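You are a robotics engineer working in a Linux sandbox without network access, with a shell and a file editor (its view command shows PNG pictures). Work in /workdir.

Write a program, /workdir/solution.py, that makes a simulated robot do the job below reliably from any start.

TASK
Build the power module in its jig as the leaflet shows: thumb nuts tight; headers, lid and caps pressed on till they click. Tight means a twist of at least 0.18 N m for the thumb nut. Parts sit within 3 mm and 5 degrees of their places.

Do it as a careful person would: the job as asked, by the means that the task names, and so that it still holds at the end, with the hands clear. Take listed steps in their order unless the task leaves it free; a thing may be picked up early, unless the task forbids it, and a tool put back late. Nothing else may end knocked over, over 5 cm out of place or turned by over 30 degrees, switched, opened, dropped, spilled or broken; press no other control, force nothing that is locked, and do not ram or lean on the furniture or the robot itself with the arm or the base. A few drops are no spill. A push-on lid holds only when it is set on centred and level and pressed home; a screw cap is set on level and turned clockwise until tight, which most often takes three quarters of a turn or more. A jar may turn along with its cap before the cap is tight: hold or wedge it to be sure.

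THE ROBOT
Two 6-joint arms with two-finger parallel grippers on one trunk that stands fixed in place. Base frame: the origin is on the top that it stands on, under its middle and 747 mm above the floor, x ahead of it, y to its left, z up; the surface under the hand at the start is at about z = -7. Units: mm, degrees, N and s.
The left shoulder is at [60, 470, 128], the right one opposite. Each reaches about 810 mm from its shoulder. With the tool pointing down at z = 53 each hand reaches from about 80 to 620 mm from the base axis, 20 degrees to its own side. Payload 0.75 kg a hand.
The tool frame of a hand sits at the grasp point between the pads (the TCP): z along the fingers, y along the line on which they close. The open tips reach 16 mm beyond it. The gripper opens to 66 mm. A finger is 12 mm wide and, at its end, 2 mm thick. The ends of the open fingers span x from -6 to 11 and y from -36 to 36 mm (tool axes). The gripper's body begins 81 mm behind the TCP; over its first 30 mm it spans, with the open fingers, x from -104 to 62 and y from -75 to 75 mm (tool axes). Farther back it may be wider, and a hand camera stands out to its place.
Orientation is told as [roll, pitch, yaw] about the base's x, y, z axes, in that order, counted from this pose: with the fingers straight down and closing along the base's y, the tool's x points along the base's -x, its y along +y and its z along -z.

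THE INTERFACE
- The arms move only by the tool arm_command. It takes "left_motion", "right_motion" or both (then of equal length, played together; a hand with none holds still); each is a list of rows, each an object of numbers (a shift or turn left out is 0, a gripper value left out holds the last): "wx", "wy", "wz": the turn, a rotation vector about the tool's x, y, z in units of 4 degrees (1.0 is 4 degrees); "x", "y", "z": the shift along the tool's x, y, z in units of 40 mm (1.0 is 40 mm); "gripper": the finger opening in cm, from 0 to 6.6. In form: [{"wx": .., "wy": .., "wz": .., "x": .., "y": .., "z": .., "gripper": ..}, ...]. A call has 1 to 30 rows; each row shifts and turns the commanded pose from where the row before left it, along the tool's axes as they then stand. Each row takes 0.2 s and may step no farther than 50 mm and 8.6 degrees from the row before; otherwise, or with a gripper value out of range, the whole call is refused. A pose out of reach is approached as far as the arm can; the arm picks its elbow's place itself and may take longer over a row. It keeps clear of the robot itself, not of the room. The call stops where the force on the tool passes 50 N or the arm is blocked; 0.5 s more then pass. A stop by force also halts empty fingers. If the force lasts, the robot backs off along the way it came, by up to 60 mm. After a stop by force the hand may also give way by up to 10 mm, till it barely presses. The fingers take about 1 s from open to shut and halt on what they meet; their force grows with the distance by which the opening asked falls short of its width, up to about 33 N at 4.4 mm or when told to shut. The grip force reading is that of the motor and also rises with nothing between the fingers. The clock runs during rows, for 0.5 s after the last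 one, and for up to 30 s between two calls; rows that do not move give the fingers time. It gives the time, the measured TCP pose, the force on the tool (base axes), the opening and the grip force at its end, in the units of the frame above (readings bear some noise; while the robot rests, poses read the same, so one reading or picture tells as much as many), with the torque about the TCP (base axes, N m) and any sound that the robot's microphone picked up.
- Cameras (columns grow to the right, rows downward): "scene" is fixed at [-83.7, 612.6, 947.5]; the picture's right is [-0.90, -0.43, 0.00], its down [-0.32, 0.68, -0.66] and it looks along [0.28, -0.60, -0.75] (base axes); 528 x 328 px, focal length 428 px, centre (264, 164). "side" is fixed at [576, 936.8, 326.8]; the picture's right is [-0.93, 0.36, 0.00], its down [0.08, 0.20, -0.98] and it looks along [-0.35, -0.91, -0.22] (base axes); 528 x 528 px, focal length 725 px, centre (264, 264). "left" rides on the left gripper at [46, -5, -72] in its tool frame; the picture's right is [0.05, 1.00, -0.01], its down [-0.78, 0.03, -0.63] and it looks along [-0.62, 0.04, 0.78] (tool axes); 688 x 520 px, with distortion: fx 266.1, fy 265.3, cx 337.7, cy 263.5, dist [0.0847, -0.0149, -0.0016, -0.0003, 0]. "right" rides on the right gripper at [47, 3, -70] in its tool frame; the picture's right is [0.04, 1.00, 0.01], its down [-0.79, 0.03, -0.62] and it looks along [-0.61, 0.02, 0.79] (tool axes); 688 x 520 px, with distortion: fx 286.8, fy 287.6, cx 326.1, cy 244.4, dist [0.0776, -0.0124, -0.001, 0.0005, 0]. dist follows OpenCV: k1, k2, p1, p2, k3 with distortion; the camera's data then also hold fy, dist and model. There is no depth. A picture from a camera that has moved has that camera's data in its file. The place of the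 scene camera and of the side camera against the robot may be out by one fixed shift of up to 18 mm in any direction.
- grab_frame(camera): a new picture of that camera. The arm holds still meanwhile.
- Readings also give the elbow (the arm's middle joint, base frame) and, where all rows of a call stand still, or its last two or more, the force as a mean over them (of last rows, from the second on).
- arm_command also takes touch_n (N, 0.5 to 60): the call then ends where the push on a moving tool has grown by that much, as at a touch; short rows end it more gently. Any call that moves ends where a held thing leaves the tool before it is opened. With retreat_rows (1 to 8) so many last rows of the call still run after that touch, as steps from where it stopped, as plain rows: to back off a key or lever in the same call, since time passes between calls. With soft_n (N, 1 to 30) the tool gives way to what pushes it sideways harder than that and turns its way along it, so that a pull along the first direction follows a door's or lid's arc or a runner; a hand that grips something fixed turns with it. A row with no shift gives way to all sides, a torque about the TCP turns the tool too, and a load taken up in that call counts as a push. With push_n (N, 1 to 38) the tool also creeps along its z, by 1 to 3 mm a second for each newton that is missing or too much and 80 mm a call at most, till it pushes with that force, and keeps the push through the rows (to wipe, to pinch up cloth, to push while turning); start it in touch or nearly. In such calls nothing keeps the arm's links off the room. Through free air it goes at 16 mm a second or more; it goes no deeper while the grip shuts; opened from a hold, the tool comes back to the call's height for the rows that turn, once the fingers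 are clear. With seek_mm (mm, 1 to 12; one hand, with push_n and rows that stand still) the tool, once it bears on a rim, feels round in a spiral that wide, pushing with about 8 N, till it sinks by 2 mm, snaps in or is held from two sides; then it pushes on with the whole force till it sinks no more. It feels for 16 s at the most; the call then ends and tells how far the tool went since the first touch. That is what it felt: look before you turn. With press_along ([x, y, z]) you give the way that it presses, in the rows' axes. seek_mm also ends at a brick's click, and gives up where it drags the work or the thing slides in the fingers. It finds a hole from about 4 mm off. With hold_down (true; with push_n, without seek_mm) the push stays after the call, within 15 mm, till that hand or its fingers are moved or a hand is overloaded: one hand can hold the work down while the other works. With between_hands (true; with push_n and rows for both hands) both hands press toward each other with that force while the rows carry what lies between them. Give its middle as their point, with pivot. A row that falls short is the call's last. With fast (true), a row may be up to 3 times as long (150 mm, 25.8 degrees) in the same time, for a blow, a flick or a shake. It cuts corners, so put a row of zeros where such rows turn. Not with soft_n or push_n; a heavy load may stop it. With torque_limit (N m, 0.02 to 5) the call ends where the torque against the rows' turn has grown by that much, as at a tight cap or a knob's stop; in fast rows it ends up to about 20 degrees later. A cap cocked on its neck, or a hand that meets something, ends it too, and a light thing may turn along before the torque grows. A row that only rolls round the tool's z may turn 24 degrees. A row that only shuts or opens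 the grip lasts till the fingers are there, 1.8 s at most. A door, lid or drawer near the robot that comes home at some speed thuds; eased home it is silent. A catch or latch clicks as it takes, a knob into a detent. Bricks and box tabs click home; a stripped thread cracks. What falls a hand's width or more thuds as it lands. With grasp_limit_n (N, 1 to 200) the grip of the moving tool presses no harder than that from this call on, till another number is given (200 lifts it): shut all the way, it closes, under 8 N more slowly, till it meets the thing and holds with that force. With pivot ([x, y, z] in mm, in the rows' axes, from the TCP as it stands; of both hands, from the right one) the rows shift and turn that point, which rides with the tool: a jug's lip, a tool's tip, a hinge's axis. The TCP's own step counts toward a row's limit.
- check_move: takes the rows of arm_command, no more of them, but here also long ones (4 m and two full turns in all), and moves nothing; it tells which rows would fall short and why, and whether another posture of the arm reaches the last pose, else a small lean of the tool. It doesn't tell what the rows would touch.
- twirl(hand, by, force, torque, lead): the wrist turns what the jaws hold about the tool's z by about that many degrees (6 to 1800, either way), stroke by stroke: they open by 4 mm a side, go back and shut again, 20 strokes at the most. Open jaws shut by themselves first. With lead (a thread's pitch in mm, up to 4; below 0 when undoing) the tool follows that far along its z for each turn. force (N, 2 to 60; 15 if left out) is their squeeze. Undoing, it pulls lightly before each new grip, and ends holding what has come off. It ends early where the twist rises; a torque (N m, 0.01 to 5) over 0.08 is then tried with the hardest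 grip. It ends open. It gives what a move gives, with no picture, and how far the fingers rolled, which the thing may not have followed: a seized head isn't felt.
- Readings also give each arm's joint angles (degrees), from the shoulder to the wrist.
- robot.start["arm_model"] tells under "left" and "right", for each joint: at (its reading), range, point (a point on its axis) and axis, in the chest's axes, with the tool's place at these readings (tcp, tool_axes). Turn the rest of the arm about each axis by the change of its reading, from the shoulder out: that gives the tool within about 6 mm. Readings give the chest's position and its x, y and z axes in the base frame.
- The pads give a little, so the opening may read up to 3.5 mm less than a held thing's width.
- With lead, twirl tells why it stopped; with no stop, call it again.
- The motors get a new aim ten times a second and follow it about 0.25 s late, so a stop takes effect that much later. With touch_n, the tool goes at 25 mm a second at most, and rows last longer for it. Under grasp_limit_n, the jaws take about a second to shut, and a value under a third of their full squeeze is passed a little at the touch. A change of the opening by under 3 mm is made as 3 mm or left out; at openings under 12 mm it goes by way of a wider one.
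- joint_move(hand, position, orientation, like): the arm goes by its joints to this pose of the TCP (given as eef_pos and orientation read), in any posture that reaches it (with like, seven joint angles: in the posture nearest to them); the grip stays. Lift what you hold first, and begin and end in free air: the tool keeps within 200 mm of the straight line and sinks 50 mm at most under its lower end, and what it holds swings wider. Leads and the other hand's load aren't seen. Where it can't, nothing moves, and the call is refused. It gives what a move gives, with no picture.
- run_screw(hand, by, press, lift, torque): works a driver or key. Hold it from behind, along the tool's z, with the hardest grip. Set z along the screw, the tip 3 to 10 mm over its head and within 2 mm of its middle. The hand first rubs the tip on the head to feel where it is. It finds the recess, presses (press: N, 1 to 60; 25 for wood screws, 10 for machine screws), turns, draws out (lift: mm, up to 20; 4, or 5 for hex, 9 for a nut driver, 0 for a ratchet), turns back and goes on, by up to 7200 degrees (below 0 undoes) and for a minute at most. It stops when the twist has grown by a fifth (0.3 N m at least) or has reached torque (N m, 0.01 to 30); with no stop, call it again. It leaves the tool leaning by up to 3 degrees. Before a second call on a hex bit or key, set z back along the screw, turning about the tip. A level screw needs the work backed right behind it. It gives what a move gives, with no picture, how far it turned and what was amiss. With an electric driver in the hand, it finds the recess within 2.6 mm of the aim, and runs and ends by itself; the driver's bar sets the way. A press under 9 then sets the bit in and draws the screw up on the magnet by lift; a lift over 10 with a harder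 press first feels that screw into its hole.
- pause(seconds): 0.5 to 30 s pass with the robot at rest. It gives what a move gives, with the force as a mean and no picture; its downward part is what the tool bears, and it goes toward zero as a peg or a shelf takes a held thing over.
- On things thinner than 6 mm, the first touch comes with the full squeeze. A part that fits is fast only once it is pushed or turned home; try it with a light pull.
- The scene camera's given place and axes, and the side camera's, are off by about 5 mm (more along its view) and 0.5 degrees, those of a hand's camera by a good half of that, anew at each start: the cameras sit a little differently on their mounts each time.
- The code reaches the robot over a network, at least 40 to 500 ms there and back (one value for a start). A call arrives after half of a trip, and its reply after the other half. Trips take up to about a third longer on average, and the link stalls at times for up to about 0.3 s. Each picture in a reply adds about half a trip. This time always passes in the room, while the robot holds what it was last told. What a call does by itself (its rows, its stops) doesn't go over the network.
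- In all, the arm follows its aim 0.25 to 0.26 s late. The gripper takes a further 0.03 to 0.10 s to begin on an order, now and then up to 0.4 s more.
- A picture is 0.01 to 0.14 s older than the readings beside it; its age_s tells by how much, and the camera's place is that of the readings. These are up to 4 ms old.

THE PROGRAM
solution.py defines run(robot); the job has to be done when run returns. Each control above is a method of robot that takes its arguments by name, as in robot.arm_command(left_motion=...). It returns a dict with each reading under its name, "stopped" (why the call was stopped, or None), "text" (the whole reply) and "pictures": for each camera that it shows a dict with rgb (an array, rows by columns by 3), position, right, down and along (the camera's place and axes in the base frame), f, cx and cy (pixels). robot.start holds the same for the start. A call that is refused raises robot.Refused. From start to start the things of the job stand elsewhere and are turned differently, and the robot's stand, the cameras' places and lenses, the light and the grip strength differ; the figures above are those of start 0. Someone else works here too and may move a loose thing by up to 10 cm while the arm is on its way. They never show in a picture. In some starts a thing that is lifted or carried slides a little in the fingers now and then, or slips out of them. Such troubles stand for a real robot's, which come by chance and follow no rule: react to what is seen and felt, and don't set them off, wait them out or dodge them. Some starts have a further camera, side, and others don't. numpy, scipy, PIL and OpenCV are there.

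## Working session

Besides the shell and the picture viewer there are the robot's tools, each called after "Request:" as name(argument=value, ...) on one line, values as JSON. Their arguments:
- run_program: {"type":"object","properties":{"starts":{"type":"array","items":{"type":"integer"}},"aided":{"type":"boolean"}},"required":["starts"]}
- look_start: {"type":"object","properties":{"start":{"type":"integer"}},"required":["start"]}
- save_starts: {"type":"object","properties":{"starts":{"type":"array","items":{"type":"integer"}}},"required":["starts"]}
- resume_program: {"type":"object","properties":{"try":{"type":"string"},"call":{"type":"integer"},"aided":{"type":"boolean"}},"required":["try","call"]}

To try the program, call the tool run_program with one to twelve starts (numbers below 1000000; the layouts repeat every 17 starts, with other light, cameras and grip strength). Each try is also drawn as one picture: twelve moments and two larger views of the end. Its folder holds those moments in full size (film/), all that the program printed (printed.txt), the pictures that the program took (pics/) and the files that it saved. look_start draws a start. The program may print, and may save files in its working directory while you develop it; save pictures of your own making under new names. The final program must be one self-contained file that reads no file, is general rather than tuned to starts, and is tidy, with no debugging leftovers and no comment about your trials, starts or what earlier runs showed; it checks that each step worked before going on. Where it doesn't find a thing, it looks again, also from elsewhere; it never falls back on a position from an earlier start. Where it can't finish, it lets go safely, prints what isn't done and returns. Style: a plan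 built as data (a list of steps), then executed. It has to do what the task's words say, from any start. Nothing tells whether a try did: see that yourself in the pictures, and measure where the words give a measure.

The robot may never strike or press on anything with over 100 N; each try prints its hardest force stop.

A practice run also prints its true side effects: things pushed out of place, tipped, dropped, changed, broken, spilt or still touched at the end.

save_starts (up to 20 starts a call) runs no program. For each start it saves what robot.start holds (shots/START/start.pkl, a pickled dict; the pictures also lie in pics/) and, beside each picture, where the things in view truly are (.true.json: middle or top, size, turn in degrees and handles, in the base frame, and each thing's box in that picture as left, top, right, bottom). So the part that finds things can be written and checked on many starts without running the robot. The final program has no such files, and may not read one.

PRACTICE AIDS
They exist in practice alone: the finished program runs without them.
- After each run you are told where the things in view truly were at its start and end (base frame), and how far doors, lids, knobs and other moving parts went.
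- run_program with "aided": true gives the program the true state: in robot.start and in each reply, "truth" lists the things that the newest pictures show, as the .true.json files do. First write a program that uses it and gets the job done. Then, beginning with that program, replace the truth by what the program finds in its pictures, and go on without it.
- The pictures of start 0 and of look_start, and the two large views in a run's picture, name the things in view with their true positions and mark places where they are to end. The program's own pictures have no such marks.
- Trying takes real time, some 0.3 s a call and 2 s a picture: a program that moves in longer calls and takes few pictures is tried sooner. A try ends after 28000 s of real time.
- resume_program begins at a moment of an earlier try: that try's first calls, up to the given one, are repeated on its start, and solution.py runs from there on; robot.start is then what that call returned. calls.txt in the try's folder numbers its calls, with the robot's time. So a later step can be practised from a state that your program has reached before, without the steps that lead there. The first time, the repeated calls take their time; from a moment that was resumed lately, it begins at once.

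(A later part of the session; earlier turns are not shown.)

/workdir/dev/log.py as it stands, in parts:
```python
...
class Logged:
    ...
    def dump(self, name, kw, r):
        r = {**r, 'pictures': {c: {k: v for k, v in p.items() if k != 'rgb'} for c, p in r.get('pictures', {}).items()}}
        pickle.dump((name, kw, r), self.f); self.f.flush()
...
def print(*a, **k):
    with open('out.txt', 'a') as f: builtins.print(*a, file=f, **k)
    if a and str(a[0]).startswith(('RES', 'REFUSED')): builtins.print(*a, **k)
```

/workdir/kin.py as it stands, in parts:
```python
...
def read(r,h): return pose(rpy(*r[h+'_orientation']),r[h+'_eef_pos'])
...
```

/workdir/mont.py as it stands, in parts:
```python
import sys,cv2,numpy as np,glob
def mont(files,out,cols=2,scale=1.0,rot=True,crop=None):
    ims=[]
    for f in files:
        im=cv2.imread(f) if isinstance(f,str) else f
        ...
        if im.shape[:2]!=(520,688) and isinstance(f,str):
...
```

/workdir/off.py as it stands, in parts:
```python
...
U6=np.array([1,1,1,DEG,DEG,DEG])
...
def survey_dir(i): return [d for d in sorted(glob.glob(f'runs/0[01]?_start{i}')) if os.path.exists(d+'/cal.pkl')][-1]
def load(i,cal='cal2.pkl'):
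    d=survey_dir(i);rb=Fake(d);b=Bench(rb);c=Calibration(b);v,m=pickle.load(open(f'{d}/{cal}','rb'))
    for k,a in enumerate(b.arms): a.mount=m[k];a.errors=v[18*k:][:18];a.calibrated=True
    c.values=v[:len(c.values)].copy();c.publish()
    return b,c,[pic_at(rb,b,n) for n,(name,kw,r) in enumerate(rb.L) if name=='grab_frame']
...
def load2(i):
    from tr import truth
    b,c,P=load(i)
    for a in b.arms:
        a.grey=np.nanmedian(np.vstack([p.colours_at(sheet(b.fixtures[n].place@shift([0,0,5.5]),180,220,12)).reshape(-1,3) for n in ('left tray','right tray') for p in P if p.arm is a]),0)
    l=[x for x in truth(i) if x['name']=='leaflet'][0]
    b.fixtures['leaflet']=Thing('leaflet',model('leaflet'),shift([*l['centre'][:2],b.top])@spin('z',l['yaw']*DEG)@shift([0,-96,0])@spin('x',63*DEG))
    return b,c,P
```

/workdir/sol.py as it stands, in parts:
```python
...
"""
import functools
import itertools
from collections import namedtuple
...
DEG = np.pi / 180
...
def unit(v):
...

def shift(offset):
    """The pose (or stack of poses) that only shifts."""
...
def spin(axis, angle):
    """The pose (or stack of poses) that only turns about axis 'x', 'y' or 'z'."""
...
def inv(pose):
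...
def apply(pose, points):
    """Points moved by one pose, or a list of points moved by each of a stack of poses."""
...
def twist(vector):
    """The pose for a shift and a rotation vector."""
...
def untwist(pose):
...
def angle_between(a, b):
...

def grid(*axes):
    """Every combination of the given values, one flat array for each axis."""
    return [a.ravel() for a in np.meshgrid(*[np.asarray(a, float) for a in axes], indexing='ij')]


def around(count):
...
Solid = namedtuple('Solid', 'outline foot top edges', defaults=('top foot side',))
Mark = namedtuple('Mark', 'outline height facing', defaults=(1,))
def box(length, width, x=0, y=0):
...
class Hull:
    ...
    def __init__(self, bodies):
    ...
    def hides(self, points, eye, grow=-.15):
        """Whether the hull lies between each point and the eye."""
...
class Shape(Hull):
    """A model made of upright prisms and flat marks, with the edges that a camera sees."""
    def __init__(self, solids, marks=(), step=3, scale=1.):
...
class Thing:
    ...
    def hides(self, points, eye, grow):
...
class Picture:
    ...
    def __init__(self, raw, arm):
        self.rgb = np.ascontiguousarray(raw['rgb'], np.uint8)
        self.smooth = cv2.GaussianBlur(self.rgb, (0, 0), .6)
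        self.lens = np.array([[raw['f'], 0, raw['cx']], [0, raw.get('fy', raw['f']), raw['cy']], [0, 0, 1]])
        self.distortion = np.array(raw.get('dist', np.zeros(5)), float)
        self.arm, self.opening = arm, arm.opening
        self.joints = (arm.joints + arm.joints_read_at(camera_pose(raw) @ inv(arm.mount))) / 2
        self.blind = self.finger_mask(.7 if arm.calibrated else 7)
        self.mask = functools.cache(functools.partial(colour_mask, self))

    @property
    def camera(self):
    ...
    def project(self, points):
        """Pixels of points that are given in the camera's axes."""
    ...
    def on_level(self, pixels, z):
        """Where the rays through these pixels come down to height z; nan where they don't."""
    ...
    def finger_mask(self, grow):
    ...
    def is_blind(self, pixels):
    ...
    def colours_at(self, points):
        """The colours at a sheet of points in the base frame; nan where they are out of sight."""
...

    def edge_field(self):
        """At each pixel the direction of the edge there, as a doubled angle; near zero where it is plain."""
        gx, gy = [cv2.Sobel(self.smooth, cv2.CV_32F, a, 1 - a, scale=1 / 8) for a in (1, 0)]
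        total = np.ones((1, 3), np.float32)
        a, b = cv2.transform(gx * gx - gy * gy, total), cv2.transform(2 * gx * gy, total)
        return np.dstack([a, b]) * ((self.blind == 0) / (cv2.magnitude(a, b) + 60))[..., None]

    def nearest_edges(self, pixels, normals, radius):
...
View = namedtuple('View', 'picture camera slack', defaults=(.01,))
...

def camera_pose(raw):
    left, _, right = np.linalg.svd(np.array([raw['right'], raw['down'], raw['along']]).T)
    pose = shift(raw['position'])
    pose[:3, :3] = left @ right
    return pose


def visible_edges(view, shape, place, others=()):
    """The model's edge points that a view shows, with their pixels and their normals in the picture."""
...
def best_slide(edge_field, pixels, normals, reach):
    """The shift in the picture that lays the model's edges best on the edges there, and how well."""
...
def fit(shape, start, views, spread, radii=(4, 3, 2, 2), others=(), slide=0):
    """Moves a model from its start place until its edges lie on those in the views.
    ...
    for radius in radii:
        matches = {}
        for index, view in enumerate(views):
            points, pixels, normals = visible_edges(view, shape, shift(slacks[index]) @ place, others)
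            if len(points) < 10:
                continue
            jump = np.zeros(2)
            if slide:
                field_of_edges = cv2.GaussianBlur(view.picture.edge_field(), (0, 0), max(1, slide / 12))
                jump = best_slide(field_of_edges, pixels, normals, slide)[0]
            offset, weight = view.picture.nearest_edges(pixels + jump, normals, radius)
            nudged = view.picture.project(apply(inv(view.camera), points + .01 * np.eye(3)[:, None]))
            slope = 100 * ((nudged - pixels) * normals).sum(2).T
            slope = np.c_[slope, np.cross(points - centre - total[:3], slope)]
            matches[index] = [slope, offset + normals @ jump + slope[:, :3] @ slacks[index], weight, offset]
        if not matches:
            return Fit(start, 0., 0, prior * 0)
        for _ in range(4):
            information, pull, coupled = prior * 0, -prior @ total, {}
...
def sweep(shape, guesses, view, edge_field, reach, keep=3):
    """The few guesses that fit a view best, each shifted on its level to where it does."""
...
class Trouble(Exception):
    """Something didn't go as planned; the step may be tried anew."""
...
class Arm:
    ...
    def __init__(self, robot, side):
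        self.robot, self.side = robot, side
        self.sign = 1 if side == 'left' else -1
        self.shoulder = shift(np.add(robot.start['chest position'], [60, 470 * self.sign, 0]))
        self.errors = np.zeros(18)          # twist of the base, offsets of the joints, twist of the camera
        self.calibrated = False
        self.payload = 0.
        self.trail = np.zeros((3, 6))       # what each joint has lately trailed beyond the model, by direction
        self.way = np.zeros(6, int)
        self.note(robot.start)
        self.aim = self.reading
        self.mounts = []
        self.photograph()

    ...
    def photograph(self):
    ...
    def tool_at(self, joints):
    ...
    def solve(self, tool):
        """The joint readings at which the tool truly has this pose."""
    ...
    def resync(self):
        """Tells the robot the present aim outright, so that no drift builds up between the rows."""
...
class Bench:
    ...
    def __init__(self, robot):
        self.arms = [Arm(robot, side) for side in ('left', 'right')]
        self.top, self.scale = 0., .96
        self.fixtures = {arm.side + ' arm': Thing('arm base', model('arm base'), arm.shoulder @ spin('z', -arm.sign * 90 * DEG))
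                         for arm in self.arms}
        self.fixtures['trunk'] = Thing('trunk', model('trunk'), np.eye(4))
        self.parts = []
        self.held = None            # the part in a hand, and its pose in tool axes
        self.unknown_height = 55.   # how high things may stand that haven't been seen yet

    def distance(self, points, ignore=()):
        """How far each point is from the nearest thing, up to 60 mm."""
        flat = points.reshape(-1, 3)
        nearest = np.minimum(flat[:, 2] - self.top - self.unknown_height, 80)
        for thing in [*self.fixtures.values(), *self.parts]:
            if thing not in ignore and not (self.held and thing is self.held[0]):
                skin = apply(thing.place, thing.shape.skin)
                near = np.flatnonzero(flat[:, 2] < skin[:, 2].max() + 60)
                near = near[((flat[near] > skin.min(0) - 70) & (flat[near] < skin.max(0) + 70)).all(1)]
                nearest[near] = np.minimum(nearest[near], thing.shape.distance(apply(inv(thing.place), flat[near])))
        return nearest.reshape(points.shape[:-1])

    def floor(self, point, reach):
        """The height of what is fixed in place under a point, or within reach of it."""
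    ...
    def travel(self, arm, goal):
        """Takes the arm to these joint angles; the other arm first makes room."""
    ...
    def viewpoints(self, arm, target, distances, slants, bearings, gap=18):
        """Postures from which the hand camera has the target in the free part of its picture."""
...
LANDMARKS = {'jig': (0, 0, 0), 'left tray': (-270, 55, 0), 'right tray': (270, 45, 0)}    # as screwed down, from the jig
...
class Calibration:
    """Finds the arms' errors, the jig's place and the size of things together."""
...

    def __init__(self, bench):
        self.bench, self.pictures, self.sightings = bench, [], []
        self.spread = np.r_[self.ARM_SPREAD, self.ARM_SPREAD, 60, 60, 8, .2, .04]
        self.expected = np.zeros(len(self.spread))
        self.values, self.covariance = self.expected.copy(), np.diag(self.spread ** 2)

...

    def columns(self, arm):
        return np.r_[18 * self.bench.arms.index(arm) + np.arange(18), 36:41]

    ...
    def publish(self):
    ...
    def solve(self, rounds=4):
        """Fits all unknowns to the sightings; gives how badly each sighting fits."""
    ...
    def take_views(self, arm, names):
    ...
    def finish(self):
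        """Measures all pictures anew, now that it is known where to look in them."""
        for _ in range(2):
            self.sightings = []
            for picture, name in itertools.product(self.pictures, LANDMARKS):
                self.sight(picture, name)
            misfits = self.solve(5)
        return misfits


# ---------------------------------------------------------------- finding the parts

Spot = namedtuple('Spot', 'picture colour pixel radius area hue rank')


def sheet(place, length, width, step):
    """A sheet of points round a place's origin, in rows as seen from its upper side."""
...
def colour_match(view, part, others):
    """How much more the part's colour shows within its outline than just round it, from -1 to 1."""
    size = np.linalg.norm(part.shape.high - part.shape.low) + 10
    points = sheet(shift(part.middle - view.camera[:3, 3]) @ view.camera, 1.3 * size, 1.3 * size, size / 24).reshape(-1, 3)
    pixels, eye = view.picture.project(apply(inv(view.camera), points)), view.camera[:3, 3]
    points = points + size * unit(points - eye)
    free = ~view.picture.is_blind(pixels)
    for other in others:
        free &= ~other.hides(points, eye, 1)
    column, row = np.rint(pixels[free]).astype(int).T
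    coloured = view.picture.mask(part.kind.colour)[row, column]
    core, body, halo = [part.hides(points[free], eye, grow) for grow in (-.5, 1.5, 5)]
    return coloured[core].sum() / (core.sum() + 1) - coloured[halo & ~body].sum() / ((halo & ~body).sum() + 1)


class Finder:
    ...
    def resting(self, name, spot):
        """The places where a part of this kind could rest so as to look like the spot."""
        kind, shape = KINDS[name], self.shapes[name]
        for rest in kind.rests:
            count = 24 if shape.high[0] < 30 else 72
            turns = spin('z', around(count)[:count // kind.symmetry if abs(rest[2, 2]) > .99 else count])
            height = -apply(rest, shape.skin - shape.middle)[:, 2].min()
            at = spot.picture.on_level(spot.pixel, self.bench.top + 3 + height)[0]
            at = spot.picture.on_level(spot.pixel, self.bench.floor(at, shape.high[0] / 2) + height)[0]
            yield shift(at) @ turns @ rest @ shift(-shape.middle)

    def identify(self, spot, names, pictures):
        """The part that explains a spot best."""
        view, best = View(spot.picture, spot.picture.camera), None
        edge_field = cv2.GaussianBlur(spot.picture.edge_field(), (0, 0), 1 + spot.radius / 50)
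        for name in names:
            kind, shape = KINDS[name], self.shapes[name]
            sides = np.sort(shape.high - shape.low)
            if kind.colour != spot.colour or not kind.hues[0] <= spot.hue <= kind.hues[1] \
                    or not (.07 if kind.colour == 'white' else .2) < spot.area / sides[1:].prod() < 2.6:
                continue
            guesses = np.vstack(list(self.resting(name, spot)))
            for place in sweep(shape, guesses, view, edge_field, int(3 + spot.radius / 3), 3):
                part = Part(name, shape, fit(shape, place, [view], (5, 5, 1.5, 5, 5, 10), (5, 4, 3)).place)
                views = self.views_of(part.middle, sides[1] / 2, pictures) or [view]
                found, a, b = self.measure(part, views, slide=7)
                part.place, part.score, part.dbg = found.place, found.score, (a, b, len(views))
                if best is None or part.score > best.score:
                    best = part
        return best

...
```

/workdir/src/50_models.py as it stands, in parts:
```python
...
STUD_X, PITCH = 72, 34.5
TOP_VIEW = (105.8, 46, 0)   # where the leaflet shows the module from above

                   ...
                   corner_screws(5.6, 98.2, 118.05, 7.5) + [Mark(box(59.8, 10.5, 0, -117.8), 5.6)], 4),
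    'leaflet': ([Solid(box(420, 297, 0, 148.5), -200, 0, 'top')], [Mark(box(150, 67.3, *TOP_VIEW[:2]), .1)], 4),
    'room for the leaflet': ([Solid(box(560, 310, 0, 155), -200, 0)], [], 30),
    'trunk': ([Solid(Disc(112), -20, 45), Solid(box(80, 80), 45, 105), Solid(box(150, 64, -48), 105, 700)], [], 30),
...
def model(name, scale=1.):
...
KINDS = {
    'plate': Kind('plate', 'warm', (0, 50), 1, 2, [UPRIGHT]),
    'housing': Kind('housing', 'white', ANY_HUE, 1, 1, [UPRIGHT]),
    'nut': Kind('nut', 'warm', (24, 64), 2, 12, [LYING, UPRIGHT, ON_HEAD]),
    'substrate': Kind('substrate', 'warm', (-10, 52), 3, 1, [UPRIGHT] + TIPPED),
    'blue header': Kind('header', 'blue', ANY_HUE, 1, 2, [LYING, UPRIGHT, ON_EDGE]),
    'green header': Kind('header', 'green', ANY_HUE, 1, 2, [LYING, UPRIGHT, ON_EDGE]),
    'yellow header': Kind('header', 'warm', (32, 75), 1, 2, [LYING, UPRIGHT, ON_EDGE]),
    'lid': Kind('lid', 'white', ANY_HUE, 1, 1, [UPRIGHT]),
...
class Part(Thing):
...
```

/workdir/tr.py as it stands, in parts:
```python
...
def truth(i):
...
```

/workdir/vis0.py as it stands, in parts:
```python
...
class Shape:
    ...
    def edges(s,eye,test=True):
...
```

View /workdir/v/m.png

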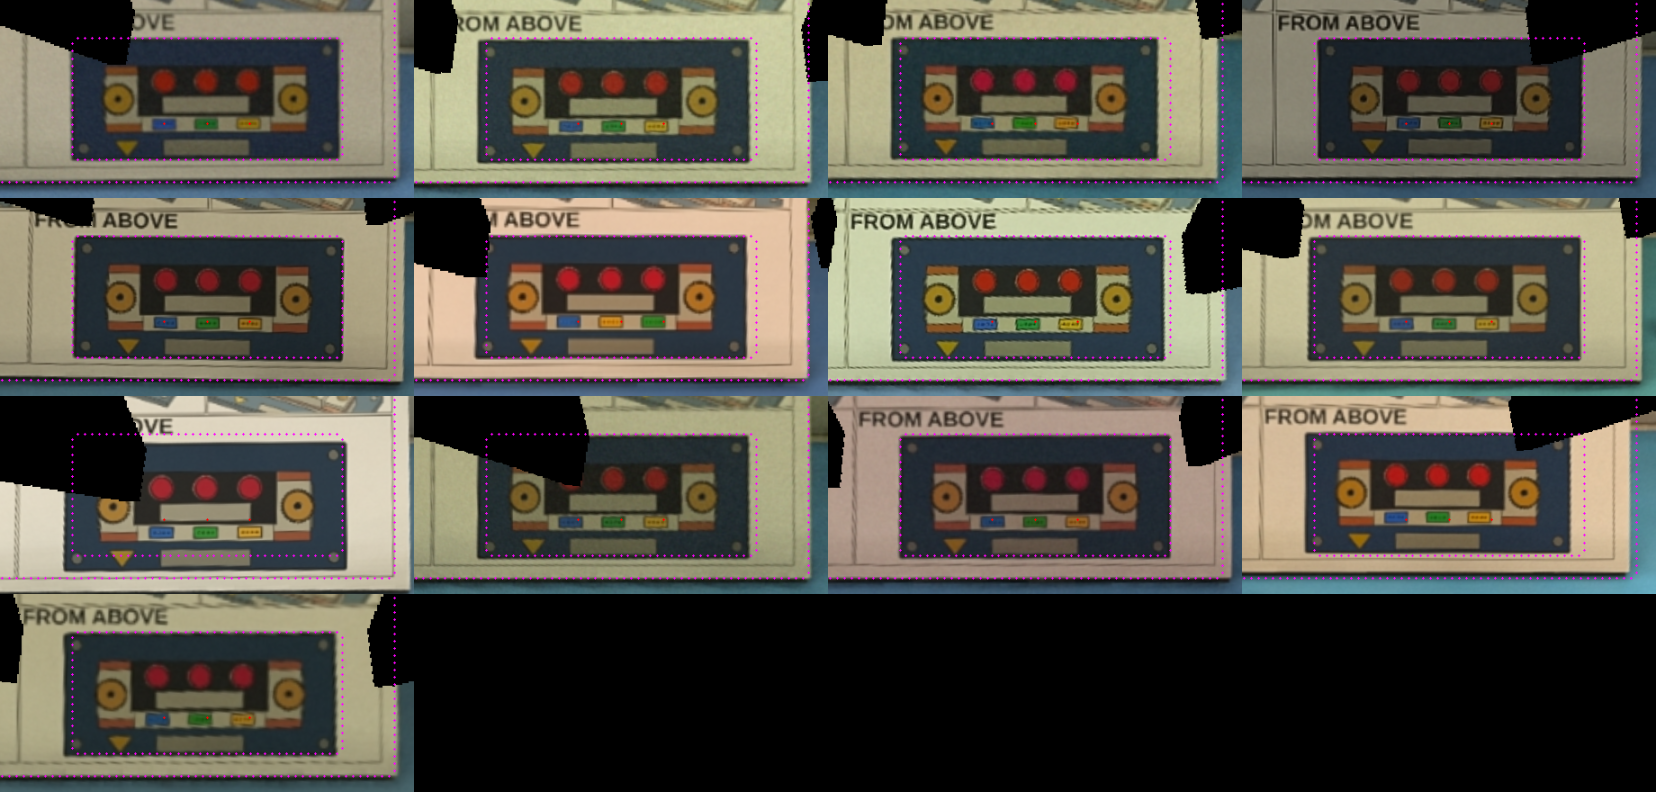

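```bash
cd /workdir && cat > a6.py <<'E'
from off import *
import warnings;warnings.simplefilter('ignore')
ims=[]
for i in (1,5,6,13):
    b,c,P=load(i);J=b.fixtures['jig'].place;T=pickle.load(open(survey_dir(i)+'/leaf.pkl','rb'))
    sh=Shape([Solid(box(420,297,0,148.5),-200,0,'top')],[],6)
    V=[View(p,p.camera,.5) for p in P[2:]]
    f=fit(sh,T,V,(15,15,13,4,4,4),(9,7,5,4,3,2,2))
    s2=Shape([Solid(box(150,67.3,*TOP_VIEW[:2]),-200,0,'top')],[],3)
    g=fit(s2,f.place,V,(15,15,13,.1,.1,.1),(9,7,5,4,3,2,2))
    print(i,round(f.score,2),f.count,untwist(inv(J)@f.place@spin('x',-60*DEG))/U6,g.score,untwist(inv(f.place)@g.place)/U6)
    im=np.nan_to_num(np.nanmedian([p.colours_at(sheet(f.place@shift([0,148,0]),450,330,1)) for p in P[2:]],0))[...,::-1].astype(np.uint8).copy()
    for x,y in sh.edges[:,:2]: cv2.circle(im,(int(x+225),int(165+148-y)),1,(255,0,255),-1)
    ims.append(im)
mont(ims,'v/m.png',4,1,False)
E
python3 a6.py
```

```text
1 0.98 1458 [ -5.68 242.26   5.31   0.26  -0.02  -0.72] 0.8511468940551128 [-5.3  -0.71  2.1  -0.6   0.01 -0.  ]
5 0.97 1941 [ -5.02 232.97   4.88   0.69  -0.04  -3.75] 0.8802125172884754 [-5.63 -0.7   3.45 -0.21  0.06 -0.03]
6 0.96 1717 [ 19.93 224.81   4.55   0.73   0.01   1.71] 0.8596731654465802 [-5.66 -0.79  2.27  0.01  0.03 -0.  ]
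13 0.93 2229 [ 12.5  235.08   4.81   0.63   0.05   3.  ] 0.9092346029380888 [-5.43 -0.93  1.71 -0.36  0.18  0.02]
```

View /workdir/v/m.png

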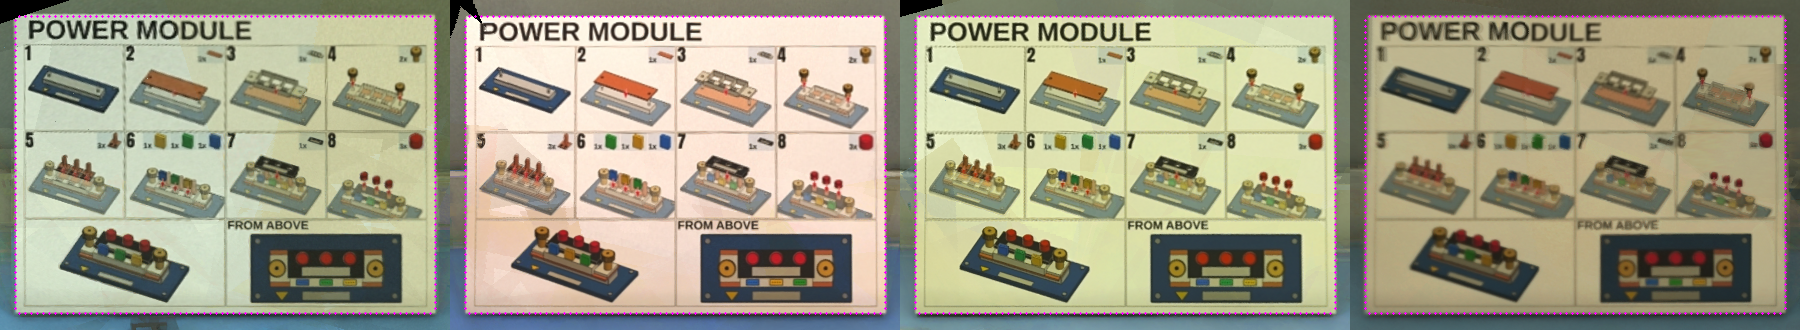

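```bash
cd /workdir && cat > build.py <<'E'
import glob,sys,re
code='\n\n'.join(open(f).read().rstrip()+'\n' for f in sorted(glob.glob('/workdir/src/*.py')))
open('/workdir/sol.py','w').write(code)
if not sys.argv[1:]: code=''.join(l for l in code.splitlines(True) if not l.rstrip().endswith('#D'))
for d in sys.argv[1:]: code+='\n\n'+(d if '=' in d else open(f'/workdir/dev/{d}.py').read())
if sys.argv[1:]: code='import os\nos.environ["OMP_NUM_THREADS"]=os.environ["OPENBLAS_NUM_THREADS"]="1"\n'+code
open('/workdir/solution.py','w').write(code);compile(code,'solution.py','exec');print(len(code.split('\n')),'lines')
E
python3 - <<'E'
s=open('src/50_models.py').read()
s=s.replace("[Mark(box(150, 67.3, *TOP_VIEW[:2]), .1)], 4)","[], 6)").replace("(105.8, 46, 0)","(100, 45, 2.5)")
s=s.replace("""    'room for the leaflet': ([Solid(box(560, 310, 0, 155), -200, 0)], [], 30),""","""    'room for the leaflet': ([Solid(box(560, 315, 0, 150), -200, 0)], [], 30),""")
open('src/50_models.py','w').write(s)
s=open('src/30_vision.py').read()
s=s.replace("        self.mask = functools.cache(functools.partial(colour_mask, self))\n","        self.masks = {}\n")
s=s.replace("    def edge_field(self):",'''    def mask(self, colour):
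        """The pixels that are 'warm', 'green', or more 'blue' or 'white' than their surroundings."""
        if colour not in self.masks:
            red, green, blue = cv2.split(self.smooth / np.float32(self.arm.grey))
            if colour == 'warm':
                mask = (red > 1.45 * np.minimum(blue, green) + .05) & (red > .8 * green) & (red > blue)
            elif colour == 'green':
                mask = green > 1.35 * np.maximum(red, blue) + .05
            elif colour == 'blue':
                mask = (blue - red > 1.2 * local_median(blue - red) + .05) & (blue > 1.7 * red + .1) & (blue > 1.25 * green)
            else:
                brightest = np.maximum(np.maximum(red, blue), green)
                level = np.minimum(red, blue)
                mask = (level > np.clip(1.3 * local_median(level), .85, 1.4)) & (level > .7 * brightest)
            self.masks[colour] = np.packbits(mask & (self.blind == 0), 1)
        return np.unpackbits(self.masks[colour], 1, self.blind.shape[1])

    def edge_field(self):''')
s=s.replace("def camera_pose(raw):",'''def local_median(level):
    coarse = cv2.medianBlur(np.uint8(np.clip(level[::4, ::4] * 100, 0, 255)), 25)
    return cv2.resize(coarse, level.shape[::-1]) / np.float32(100)


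def hue_of(rgb):
    """Degrees from -60 (magenta) over 0 (red) and 120 (green) to 300."""
    return (cv2.cvtColor(np.float32(rgb).reshape(1, 1, 3), cv2.COLOR_RGB2HSV)[0, 0, 0] + 60) % 360 - 60


def sheet(place, length, width, step):
    """A sheet of points round a place's origin, in rows as seen from its upper side."""
    x, y = np.meshgrid(np.arange(-length / 2, length / 2, step), np.arange(width / 2, -width / 2, -step))
    return apply(place, np.dstack([x, y, 0 * x]))


def camera_pose(raw):''')
s=s.replace("""        self.rgb = np.ascontiguousarray(raw['rgb'], np.uint8)
        self.smooth = cv2.GaussianBlur(self.rgb, (0, 0), .6)
""","""        self.rgb = cv2.GaussianBlur(np.ascontiguousarray(raw['rgb'], np.uint8), (0, 0), .6)
""").replace("self.smooth","self.rgb")
open('src/30_vision.py','w').write(s)
s=open('src/10_geometry.py').read().replace("import functools\n","");open('src/10_geometry.py','w').write(s)
s=open('src/40_arm.py').read()
s=s.replace("        self.payload = 0.\n","        self.grey = (120, 120, 105)         # how the camera shows the trays\n        self.payload = 0.\n")
open('src/40_arm.py','w').write(s)
E
cat > src/75_finding.py <<'E'
# ---------------------------------------------------------------- finding the parts

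Spot = namedtuple('Spot', 'picture colour pixel at radius area hue rank')
GOOD_FIT = .55


def hidden_by(things, points, eye, grow=0.):
    return np.any([np.zeros(len(points), bool)] + [thing.hides(points, eye, grow) for thing in things], 0)


def spots(bench, picture, colour):
    """The patches of a colour that lie on the bench; those seen best have the lowest rank."""
    eye, tall = picture.camera[:3, 3], [thing for name, thing in bench.fixtures.items() if name not in LANDMARKS]
    _, labels, stats, middles = cv2.connectedComponentsWithStats(picture.mask(colour))
    for k in np.flatnonzero(stats[1:, 4] > 40) + 1:
        at, beside, below = picture.on_level(middles[k] + [[0, 0], [1, 0], [0, 1]], bench.top + 10)
        area = stats[k, 4] * abs(np.cross(beside - at, below - at) @ unit(eye - at))
        slant, distance = angle_between(eye - at, Z), np.linalg.norm(eye - at)
        on_bench = -120 < at[0] < 700 and abs(at[1]) < 640 and not hidden_by(tall, at[None], eye)[0]
        if on_bench and area > 60 and slant < 62 * DEG and distance < 480:
            patch = np.uint8(labels == k)
            cut = (cv2.dilate(patch, None) & picture.blind).any()
            hue = hue_of(np.array(cv2.mean(picture.rgb, patch)[:3]) / picture.arm.grey)
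            yield Spot(picture, colour, middles[k], at, stats[k, 2:4].max() / 2, area, hue, distance * (1 + slant ** 2 + 2 * cut))


def colour_match(view, part, others):
    """How much more the part's colour shows within its outline than just round it, from -1 to 1."""
    size, eye = np.linalg.norm(part.shape.high - part.shape.low) + 10, view.camera[:3, 3]
    facing = shift(part.middle) @ turn_onto(Z, eye - part.middle)
    points = sheet(facing, size, size, size / 28).reshape(-1, 3)
    pixels = view.picture.project(apply(inv(view.camera), points))
    points = points + size * unit(points - eye)
    free = ~view.picture.is_blind(pixels) & ~hidden_by(others, points, eye, 1)
    column, row = np.rint(pixels[free]).astype(int).T
    coloured = view.picture.mask(part.kind.colour)[row, column]
    core, body, halo = [part.hides(points[free], eye, grow) for grow in (-.5, 1.5, 5)]
    return coloured[core].sum() / (core.sum() + 1) - coloured[halo & ~body].sum() / ((halo & ~body).sum() + 1)


def views_of(bench, part, pictures, most=4):
    """The few pictures that show a part best, from directions that differ."""
    middle, skin, ranks, chosen = part.middle, apply(part.place, part.shape.skin), {}, []
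    for picture in pictures:
        eye, local = picture.camera[:3, 3], apply(inv(picture.camera), skin)
        unseen = (picture.is_blind(picture.project(local)) | (local[:, 2] < 20)).mean()
        slant, distance = angle_between(eye - middle, Z), np.linalg.norm(eye - middle)
        if unseen < .5 and distance < 480 and slant < 70 * DEG and not hidden_by(bench.fixtures.values(), middle[None] + 4 * Z, eye)[0]:
            ranks[picture] = distance * (1 + slant ** 2 / 3 + 3 * unseen), eye - middle
    while ranks and len(chosen) < most:
        best = min(ranks, key=lambda picture: ranks[picture][0])
        chosen.append(View(best, best.camera, .4))
        ranks = {picture: entry for picture, entry in ranks.items() if angle_between(entry[1], ranks[best][1]) > 12 * DEG}
    return chosen


def measure(bench, part, views, spread=(5, 5, 5, 10, 10, 12), radii=(5, 4, 3, 2, 2), slide=0):
    """Fits a loose part to the views, and rates the fit by edges and colour together."""
    others = bench.neighbours(part)
    found = fit(part.shape, part.place, views, spread, radii, others, slide)
    if part.kind.colour == 'white' or found.score < .4:
        return found._replace(score=found.score ** 2)
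    match = np.median([colour_match(view, Part(part.name, part.shape, found.place), others) for view in views])
    return found._replace(score=found.score * np.clip(.4 + .7 * match, 0, 1))


def resting_places(bench, name, spot):
    """The places where a part of this kind could rest so as to look like the spot."""
    kind, shape = KINDS[name], bench.shapes[name]
    for rest in kind.rests:
        count = 24 if shape.high[0] < 30 else 72
        turns = spin('z', around(count)[:count // kind.symmetry if abs(rest[2, 2]) > .99 else count])
        height = -apply(rest, shape.skin - shape.middle)[:, 2].min()
        at = spot.picture.on_level(spot.pixel, bench.floor(spot.at, shape.high[0] / 2) + height)[0]
        yield shift(at) @ turns @ rest @ shift(-shape.middle)


def identify(bench, spot, names, pictures):
    """The parts that might explain a spot, each fitted to the pictures."""
    view = View(spot.picture, spot.picture.camera)
    for name in names:
        kind, shape = KINDS[name], bench.shapes[name]
        share = spot.area / np.sort(shape.high - shape.low)[1:].prod()
        least, most = (.07, .9) if kind.colour == 'white' else (.2, 2.6)
        if kind.colour == spot.colour and kind.hues[0] <= spot.hue <= kind.hues[1] and least < share < most:
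            edge_field = cv2.GaussianBlur(spot.picture.edge_field(), (0, 0), 1 + spot.radius / 50)
            guesses = np.vstack(list(resting_places(bench, name, spot)))
            for place in sweep(shape, guesses, view, edge_field, int(3 + spot.radius / 3), 3):
                first = fit(shape, place, [view], (5, 5, 1.5, 5, 5, 10), (5, 4, 3))
                part = Part(name, shape, first.place)
                views = views_of(bench, part, pictures) if first.score > .4 else []
                if len(views) > 1:
                    part.place, part.score = measure(bench, part, views, slide=7)[:2]
                    yield part


def discover(bench, pictures):
    """Adds to the bench the missing parts that these pictures show."""
    colours, tried = {KINDS[name].colour for name in bench.missing()}, []
    seen = [spot for picture in pictures for colour in colours for spot in spots(bench, picture, colour)]
    for spot in sorted(seen, key=lambda spot: spot.rank):
        alike = [part for part in bench.parts if part.kind.colour == spot.colour and part.score > .65]
        if hidden_by(alike, spot.picture.on_level(spot.pixel, bench.top), spot.picture.camera[:3, 3], 2)[0] \
                or sum(old.colour == spot.colour and np.linalg.norm(old.at - spot.at) < 20 for old in tried) > 2:
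            continue
        tried.append(spot)
        part = max(identify(bench, spot, bench.missing(.65), pictures), key=lambda part: part.score, default=None)
        if part and part.score > .35: print('  spot', spot.colour, spot.at, part.name, round(part.score, 2))  #D
        if part and part.score > GOOD_FIT:
            bench.add(part)
E
python3 - <<'E'
s=open('/workdir/src/10_geometry.py').read()
s=s.replace("def grid(*axes):",'''def turn_onto(a, b):
    """The shortest turn that takes direction a to direction b."""
    return twist(np.r_[0, 0, 0, unit(np.cross(a, b)) * angle_between(a, b)])


def grid(*axes):''')
open('/workdir/src/10_geometry.py','w').write(s)
s=open('/workdir/src/60_world.py').read()
s=s.replace("        self.parts = []\n","        self.shapes, self.parts = {}, []\n")
s=s.replace("    def distance(self, points, ignore=()):",'''    def missing(self, score=0.):
        """The kinds of which not every part is known with at least this score."""
        return [name for name, kind in KINDS.items()
                if sum(part.name == name and part.score >= score for part in self.parts) < kind.count]

    def add(self, part):
        """Takes in a part that was found; of two in one place, or one too many, the worst fit goes."""
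        self.parts.append(part)
        for rivals, room in ((lambda other: np.linalg.norm(other.middle - part.middle) < 10, 1),
                             (lambda other: other.name == part.name, part.kind.count)):
            for other in sorted(filter(rivals, self.parts), key=lambda other: -other.score - other.seated)[room:]:
                self.parts.remove(other)

    def neighbours(self, part, reach=90):
        return [other for other in self.parts
                if other is not part and other.shape.distance(apply(inv(other.place), part.middle[None]))[0] < reach]

    def distance(self, points, ignore=()):''')
open('/workdir/src/60_world.py','w').write(s)
s=open('/workdir/src/30_vision.py').read()
# local edge fields for speed
s=s.replace('''    def edge_field(self):
        """At each pixel the direction of the edge there, as a doubled angle; near zero where it is plain."""
        gx, gy = [cv2.Sobel(self.rgb, cv2.CV_32F, a, 1 - a, scale=1 / 8) for a in (1, 0)]
        total = np.ones((1, 3), np.float32)
        a, b = cv2.transform(gx * gx - gy * gy, total), cv2.transform(2 * gx * gy, total)
        return np.dstack([a, b]) * ((self.blind == 0) / (cv2.magnitude(a, b) + 60))[..., None]
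''','''    def edge_field(self, pixels, margin, blur):
        """Round these pixels, the direction of the edge as a doubled angle; near zero where it is plain."""
        (left, top), (right, bottom) = np.maximum([pixels.min(0) - margin, pixels.max(0) + margin], 0).astype(int)
        window = np.s_[top:bottom, left:right]
        gx, gy = [cv2.Sobel(self.rgb[window], cv2.CV_32F, a, 1 - a, scale=1 / 8) for a in (1, 0)]
        a, b = [cv2.transform(product, np.ones((1, 3), np.float32)) for product in (gx * gx - gy * gy, 2 * gx * gy)]
        strength = (self.blind[window] == 0) / (cv2.magnitude(a, b) + 60)
        directions = np.zeros(self.blind.shape + (2,), np.float32)
        directions[window] = cv2.GaussianBlur(np.dstack([a * strength, b * strength]), (0, 0), blur)
        return directions
''')
s=s.replace("""                field_of_edges = cv2.GaussianBlur(view.picture.edge_field(), (0, 0), max(1, slide / 12))
                jump = best_slide(field_of_edges, pixels, normals, slide)[0]
""","""                jump = best_slide(view.picture.edge_field(pixels, slide + 6, max(1, slide / 12)), pixels, normals, slide)[0]
""")
open('/workdir/src/30_vision.py','w').write(s)
s=open('/workdir/src/75_finding.py').read()
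s=s.replace("cv2.GaussianBlur(spot.picture.edge_field(), (0, 0), 1 + spot.radius / 50)","spot.picture.edge_field(spot.pixel[None], 40 + 3 * spot.radius, 1 + spot.radius / 50)")
open('/workdir/src/75_finding.py','w').write(s)
E
cat > src/78_survey.py <<'E'
# ---------------------------------------------------------------- the first look round

LEAFLET_TILT = shift(5 * Z) @ spin('x', 60.6 * DEG)
SURVEY = ((70, 130), (260, 60), (430, 60), (500, 330), (380, 430), (270, 300), (100, 290))   # on the arm's own side
HEADER_TINTS = {'blue header': (-1, 0, 1), 'green header': (-.6, 1.2, -.6), 'yellow header': (.8, .3, -1.1)}


def look_down(bench, arm, target, distance=290, slants=(0, 15, 30, 45)):
    """Takes a picture of a place from as nearly above it as the arm can; None if it can't."""
    postures = bench.viewpoints(arm, target, [distance], slants, around(8))
    if len(postures):
        eyes = (arm.tool_at(postures) @ arm.eye)[:, :3, 3]
        bench.travel(arm, postures[np.argmin(2 * angle_between(eyes - target, Z) + abs(postures - arm.joints).max(1))])
        return arm.photograph()


def find_jig(bench):
    """Looks for the jig's yellow triangle, and fits the jig round it."""
    shape = model('jig', bench.scale)
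    for arm, (x, y) in itertools.product(bench.arms, ((190, 50), (130, 20), (250, 130), (250, -40), (150, 150), (150, -100))):
        picture = look_down(bench, arm, np.array([x, y, bench.top]))
        for spot in spots(bench, picture, 'warm') if picture else ():
            if spot.area < 300 and 25 < spot.hue < 80:
                view = View(picture, picture.camera)
                guesses = shift(spot.at - 10 * Z) @ spin('z', around(90)) @ shift(np.array([65, 38.3, 0]) * bench.scale)
                for guess in sweep(shape, guesses, view, picture.edge_field(spot.pixel[None], 400, 1.5), 3, 2):
                    found = fit(shape, guess, [view], (15, 15, 15, 4, 4, 6), (7, 5, 4, 3, 2, 2))
                    print('jig?', spot.at, round(found.score, 2), found.count)  #D
                    if found.count > 130 and found.score > .85:
                        return found.place, picture
    raise Trouble('the jig was not found')


def find_leaflet(bench, pictures):
    shape = model('leaflet')
    x, y = grid(np.arange(-80, 81, 20), np.arange(170, 291, 15))
    guesses = bench.fixtures['jig'].place @ shift(np.c_[x, y, 0 * x]) @ LEAFLET_TILT
    views = sorted((View(picture, picture.camera, .5) for picture in pictures),
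                   key=lambda view: -len(visible_edges(view, shape, guesses[len(guesses) // 2])[0]))[:10]
    starts = [start for view in views[:3]
              for start in sweep(shape, guesses, view, view.picture.edge_field(np.zeros((1, 2)), 999, 2.5), 16, 2)]
    found = max((fit(shape, start, views, (20, 20, 2, 1, 1, 4), (12, 9, 7, 5, 3, 2)) for start in starts),
                key=lambda found: found.score, default=None)
    print('leaflet', found and (found.score, found.count))  #D
    if found and found.score > .7:
        bench.fixtures['leaflet'] = Thing('leaflet', shape, found.place)
        return found.place


def headers_shown(picture, leaflet):
    """The headers from left to right, as printed under the row of three red caps; None if unclear."""
    print_ = picture.colours_at(sheet(leaflet @ shift(TOP_VIEW), 130, 80, .5)) / np.float32(picture.arm.grey)
    tint = cv2.blur(np.nan_to_num(print_ / (print_.sum(2, keepdims=True) + .3)), (15, 7))
    pitch, drop = 47, 48
    redness = tint[..., 0] - 2 * tint[..., 1]
    row_of_three = np.min([redness[:-drop, k * pitch:][:, :len(redness[0]) - 2 * pitch] for k in range(3)], 0)
    row, column = np.unravel_index(cv2.GaussianBlur(row_of_three, (0, 0), 5).argmax(), row_of_three.shape)
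    tints = tint[row + drop, column + pitch * np.arange(3)] @ np.transpose(list(HEADER_TINTS.values()))
    print('caps', row, column, row_of_three[row, column], tints.ravel())  #D
    if row_of_three[row, column] > .1 and sorted(tints.argmax(1)) == [0, 1, 2] and tints.max(1).min() > .08:
        return [list(HEADER_TINTS)[k] for k in tints.argmax(1)]


def read_leaflet(bench, pictures):
    """Finds the leaflet, and reads from it which header goes where."""
    leaflet = find_leaflet(bench, pictures)
    for distance, arm in itertools.product((230, 290, 190), bench.arms[::-1]):
        guess = bench.fixtures['jig'].place @ shift(220 * Y) @ LEAFLET_TILT if leaflet is None else leaflet
        target = apply(guess, TOP_VIEW)
        postures = bench.viewpoints(arm, target, [distance], (25, 40, 55), around(24))
        if len(postures):
            tools = arm.tool_at(postures)
            askew = angle_between((tools @ arm.eye)[:, :3, 3] - target, guess[:3, 2])
            bench.travel(arm, postures[np.argmin(2 * askew + abs(tools[:, :3, 0] @ guess[:3, 0]) + abs(postures - arm.joints).max(1) / 5)])
            pictures.append(arm.photograph())
            leaflet = find_leaflet(bench, pictures) if leaflet is None else leaflet
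            headers = None if leaflet is None else headers_shown(pictures[-1], leaflet)
            if headers:
                return headers
    raise Trouble('the leaflet could not be read')


def look_round(bench):
    """Calibrates both arms while they look over the whole bench; gives the pictures."""
    for arm in bench.arms:
        arm.resync()
    room = model('room for the leaflet')
    bench.fixtures['leaflet'] = Thing('leaflet', room, shift(370 * X) @ spin('z', -90 * DEG) @ LEAFLET_TILT)
    jig, picture = find_jig(bench)
    calibration = Calibration(bench, jig)
    calibration.add(picture)
    bench.fixtures['leaflet'].place = bench.fixtures['jig'].place @ shift(165 * Y) @ LEAFLET_TILT
    for arm in bench.arms:
        calibration.take_views(arm, ['jig'] * 5 + [arm.side + ' tray'] * 3 + ['jig'] * 3)
        for x, y in SURVEY:
            picture = look_down(bench, arm, np.array([x, y * arm.sign, bench.top]))
            if picture:
                calibration.add(picture)
    calibration.finish()
    bench.shapes = {name: model(kind.model, bench.scale) for name, kind in KINDS.items()}
    return calibration.pictures
E
python3 - <<'E'
s=open('/workdir/src/70_calibration.py').read()
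s=s.replace("def __init__(self, bench):","def __init__(self, bench, jig):")
a=s.index("        self.expected = np.zeros");b=s.index("    def columns")
s=s[:a]+'''        self.expected = np.r_[np.zeros(36), jig[:2, 3], bench.top, np.arctan2(jig[1, 0], jig[0, 0]), bench.scale]
        self.values, self.covariance = self.expected.copy(), np.diag(self.spread ** 2)
        self.publish()

'''+s[b:]
s=s.replace("""            misfits = self.solve(5)
        return misfits""","""            misfits = self.solve(5)
        print('cal', self.values[36:], [(s.picture.arm.side[0] + s.name[0], round(v)) for s, v in zip(self.sightings, misfits) if v > 25], len(misfits))  #D
        floors = np.hstack([sheet(self.bench.fixtures[name].place @ shift(5.5 * Z), 180, 220, 12) for name in list(LANDMARKS)[1:]])
        for arm in self.bench.arms:
            if sum(sighting.picture.arm is arm and misfit < 25 for sighting, misfit in zip(self.sightings, misfits)) < 8:
                raise Trouble(f'the {arm.side} arm could not be calibrated')
            arm.calibrated = True
            arm.grey = np.nanmedian([picture.colours_at(floors) for picture in self.pictures if picture.arm is arm], (0, 1, 2))
        for picture in self.pictures:
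            picture.blind, picture.masks = picture.finger_mask(1), {}""")
open('/workdir/src/70_calibration.py','w').write(s)
s=open('/workdir/src/60_world.py').read()
s=s.replace("self.top, self.scale = 0., .96","self.top, self.scale = -5., .96");open('/workdir/src/60_world.py','w').write(s)
s=open('/workdir/off.py').read()
s=s.replace("c=Calibration(b);","c=Calibration(b,np.eye(4));")
a=s.index("    l=[x for x in truth(i)")
s=s[:a]+"    b.shapes={n:model(k.model,b.scale) for n,k in KINDS.items()}\n    return b,c,P\n"
open('/workdir/off.py','w').write(s)
E
python3 build.py; cat > a4.py <<'E'
from off import *
from tr import truth
log=[];sol.print=lambda *a:log.append(a)
for i in map(int,sys.argv[1:]):
    b,c,P=load2(i);t0=time.time();log.clear()
    L=find_leaflet(b,[p for p in P[2:-1] if p is not [q for q in P if q.arm.side=='left'][-1]]);t1=time.time()
    H=headers_shown(P[-1],L)
    discover(b,P[2:]);print('== start',i,'time %.1f %.1f'%(t1-t0,time.time()-t1),log[0][1],log[1][1:],H and [h[0] for h in H],'missing',b.missing())
    print('   ',' '.join('%s:%.2f'%(l[3][:4],l[4]) for l in log[2:]))
    pickle.dump(([(p.name,p.place) for p in b.parts],L),open(survey_dir(i)+'/parts.pkl','wb'))
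E
python3 a4.py 0 1 2 3 4 5 > /tmp/o1 2>&1 & python3 a4.py 6 7 8 9 10 12 13 >/tmp/o2 2>&1; wait; cat /tmp/o1 /tmp/o2
```

```text
1172 lines
== start 0 time 0.5 9.4 (np.float64(0.9765501763716782), 894) (np.int64(61), np.int64(86), np.float32(0.32314), array([ 0.32, -0.08, -0.33,  0.04,  0.32,  0.05, -0.38,  0.12,  0.39])) ['b', 'g', 'y'] missing []
    subs:0.90 cap:0.80 subs:0.36 lid:0.80 blue:0.77 cap:0.75 gree:0.85 nut:0.69 cap:0.78 plat:0.97 yell:0.87 subs:0.82 nut:0.78 subs:0.88 hous:0.95
== start 1 time 0.5 6.6 (np.float64(0.982733389485424), 874) (np.int64(61), np.int64(85), np.float32(0.24668118), array([ 0.28, -0.07, -0.28,  0.03,  0.28,  0.04, -0.33,  0.09,  0.34])) ['b', 'g', 'y'] missing []
    nut:0.79 subs:0.91 cap:0.75 nut:0.76 lid:0.82 gree:0.90 blue:0.85 subs:0.73 cap:0.78 yell:0.87 hous:0.91 subs:0.91 cap:0.87 plat:0.97
== start 2 time 0.5 8.2 (np.float64(0.9580358344495871), 1101) (np.int64(60), np.int64(84), np.float32(0.4158626), array([ 0.33, -0.02, -0.32, -0.07,  0.45,  0.18, -0.4 ,  0.05,  0.39])) ['b', 'g', 'y'] missing []
    nut:0.72 cap:0.82 lid:0.82 gree:0.92 cap:0.80 blue:0.82 subs:0.89 cap:0.79 yell:0.82 plat:0.97 nut:0.76 subs:0.91 subs:0.80 hous:0.95
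== start 3 time 0.6 8.0 (np.float64(0.9858903645136504), 875) (np.int64(61), np.int64(84), np.float32(0.2875463), array([ 0.29, -0.05, -0.29, -0.01,  0.3 ,  0.08, -0.32,  0.06,  0.32])) ['b', 'g', 'y'] missing ['substrate']
    cap:0.82 gree:0.91 subs:0.87 yell:0.86 lid:0.74 nut:0.75 cap:0.78 blue:0.79 hous:0.95 cap:0.79 subs:0.92 nut:0.72 plat:0.96 subs:0.50
== start 4 time 0.5 6.5 (np.float64(0.8779806363347236), 717) (np.int64(61), np.int64(85), np.float32(0.32711673), array([ 0.32, -0.04, -0.31, -0.  ,  0.37,  0.1 , -0.36,  0.08,  0.36])) ['b', 'g', 'y'] missing []
    blue:0.78 lid:0.80 subs:0.90 yell:0.84 nut:0.81 plat:0.96 hous:0.93 nut:0.77 cap:0.82 cap:0.80 gree:0.88 subs:0.94 subs:0.84 cap:0.82
== start 5 time 0.5 11.0 (np.float64(0.9810409920777108), 1022) (np.int64(60), np.int64(85), np.float32(0.39257872), array([ 0.34, -0.05, -0.33, -0.4 ,  0.09,  0.4 , -0.03,  0.4 ,  0.13])) ['b', 'y', 'g'] missing []
    nut:0.79 subs:0.88 gree:0.90 cap:0.84 cap:0.81 nut:0.74 subs:0.83 cap:0.79 lid:0.83 plat:0.95 subs:0.84 blue:0.36 yell:0.90 blue:0.84 hous:0.97
== start 6 time 0.6 5.7 (np.float64(0.9537291217145238), 991) (np.int64(61), np.int64(85), np.float32(0.32968694), array([ 0.32, -0.07, -0.32,  0.04,  0.34,  0.05, -0.37,  0.12,  0.39])) ['b', 'g', 'y'] missing []
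    cap:0.85 cap:0.77 gree:0.92 blue:0.88 lid:0.82 subs:0.87 hous:0.95 plat:0.95 subs:0.84 yell:0.90 nut:0.79 subs:0.86 nut:0.79 cap:0.87
== start 7 time 0.5 5.9 (np.float64(0.9577839199271282), 1058) (np.int64(60), np.int64(88), np.float32(0.19669262), array([ 0.28, -0.08, -0.28,  0.03,  0.23,  0.03, -0.3 ,  0.08,  0.31])) ['b', 'g', 'y'] missing []
    blue:0.86 nut:0.69 gree:0.92 subs:0.87 cap:0.80 subs:0.91 lid:0.80 subs:0.88 hous:0.89 plat:0.95 yell:0.82 nut:0.71 cap:0.83 cap:0.73
== start 8 time 0.5 5.6 (np.float64(0.9568479294602035), 817) (np.int64(62), np.int64(87), np.float32(0.27961668), array([ 0.28, -0.04, -0.28, -0.01,  0.31,  0.08, -0.32,  0.06,  0.32])) ['b', 'g', 'y'] missing []
    cap:0.74 blue:0.85 nut:0.76 subs:0.92 cap:0.77 nut:0.81 cap:0.83 subs:0.86 gree:0.91 hous:0.88 lid:0.70 yell:0.87 subs:0.81 plat:0.95
== start 9 time 0.5 7.7 (np.float64(0.9667480048009911), 916) (np.int64(63), np.int64(85), np.float32(0.0), array([ 0.22, -0.05, -0.22, -0.  ,  0.21,  0.05, -0.27,  0.06,  0.27])) None missing []
    lid:0.80 blue:0.35 hous:0.95 nut:0.73 subs:0.90 yell:0.91 nut:0.78 cap:0.76 blue:0.83 subs:0.93 cap:0.81 subs:0.93 gree:0.87 cap:0.54 cap:0.79 plat:0.97
== start 10 time 0.6 8.2 (np.float64(0.9553941016991913), 974) (np.int64(61), np.int64(84), np.float32(0.32640135), array([ 0.28, -0.03, -0.27, -0.05,  0.31,  0.12, -0.33,  0.04,  0.32])) ['b', 'g', 'y'] missing []
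    gree:0.80 subs:0.88 subs:0.83 cap:0.83 lid:0.83 blue:0.90 plat:0.98 nut:0.69 cap:0.79 cap:0.77 nut:0.69 yell:0.88 subs:0.88 hous:0.88
== start 12 time 0.5 5.9 (np.float64(0.9792872075229729), 950) (np.int64(60), np.int64(85), np.float32(0.41081053), array([ 0.37, -0.07, -0.37,  0.  ,  0.41,  0.1 , -0.43,  0.1 ,  0.43])) ['b', 'g', 'y'] missing []
    cap:0.75 blue:0.85 nut:0.72 subs:0.92 gree:0.90 lid:0.74 hous:0.93 cap:0.81 yell:0.87 nut:0.75 cap:0.85 subs:0.92 subs:0.80 plat:0.95
== start 13 time 0.6 12.6 (np.float64(0.9159210456667413), 1131) (np.int64(60), np.int64(84), np.float32(0.33454725), array([ 0.3 , -0.03, -0.3 , -0.04,  0.35,  0.12, -0.35,  0.06,  0.35])) ['b', 'g', 'y'] missing ['lid']
    subs:0.65 yell:0.85 subs:0.91 lid:0.53 plat:0.92 nut:0.72 cap:0.77 blue:0.79 subs:0.89 gree:0.87 nut:0.74 cap:0.78 hous:0.76 lid:0.53 lid:0.53 cap:0.79
```

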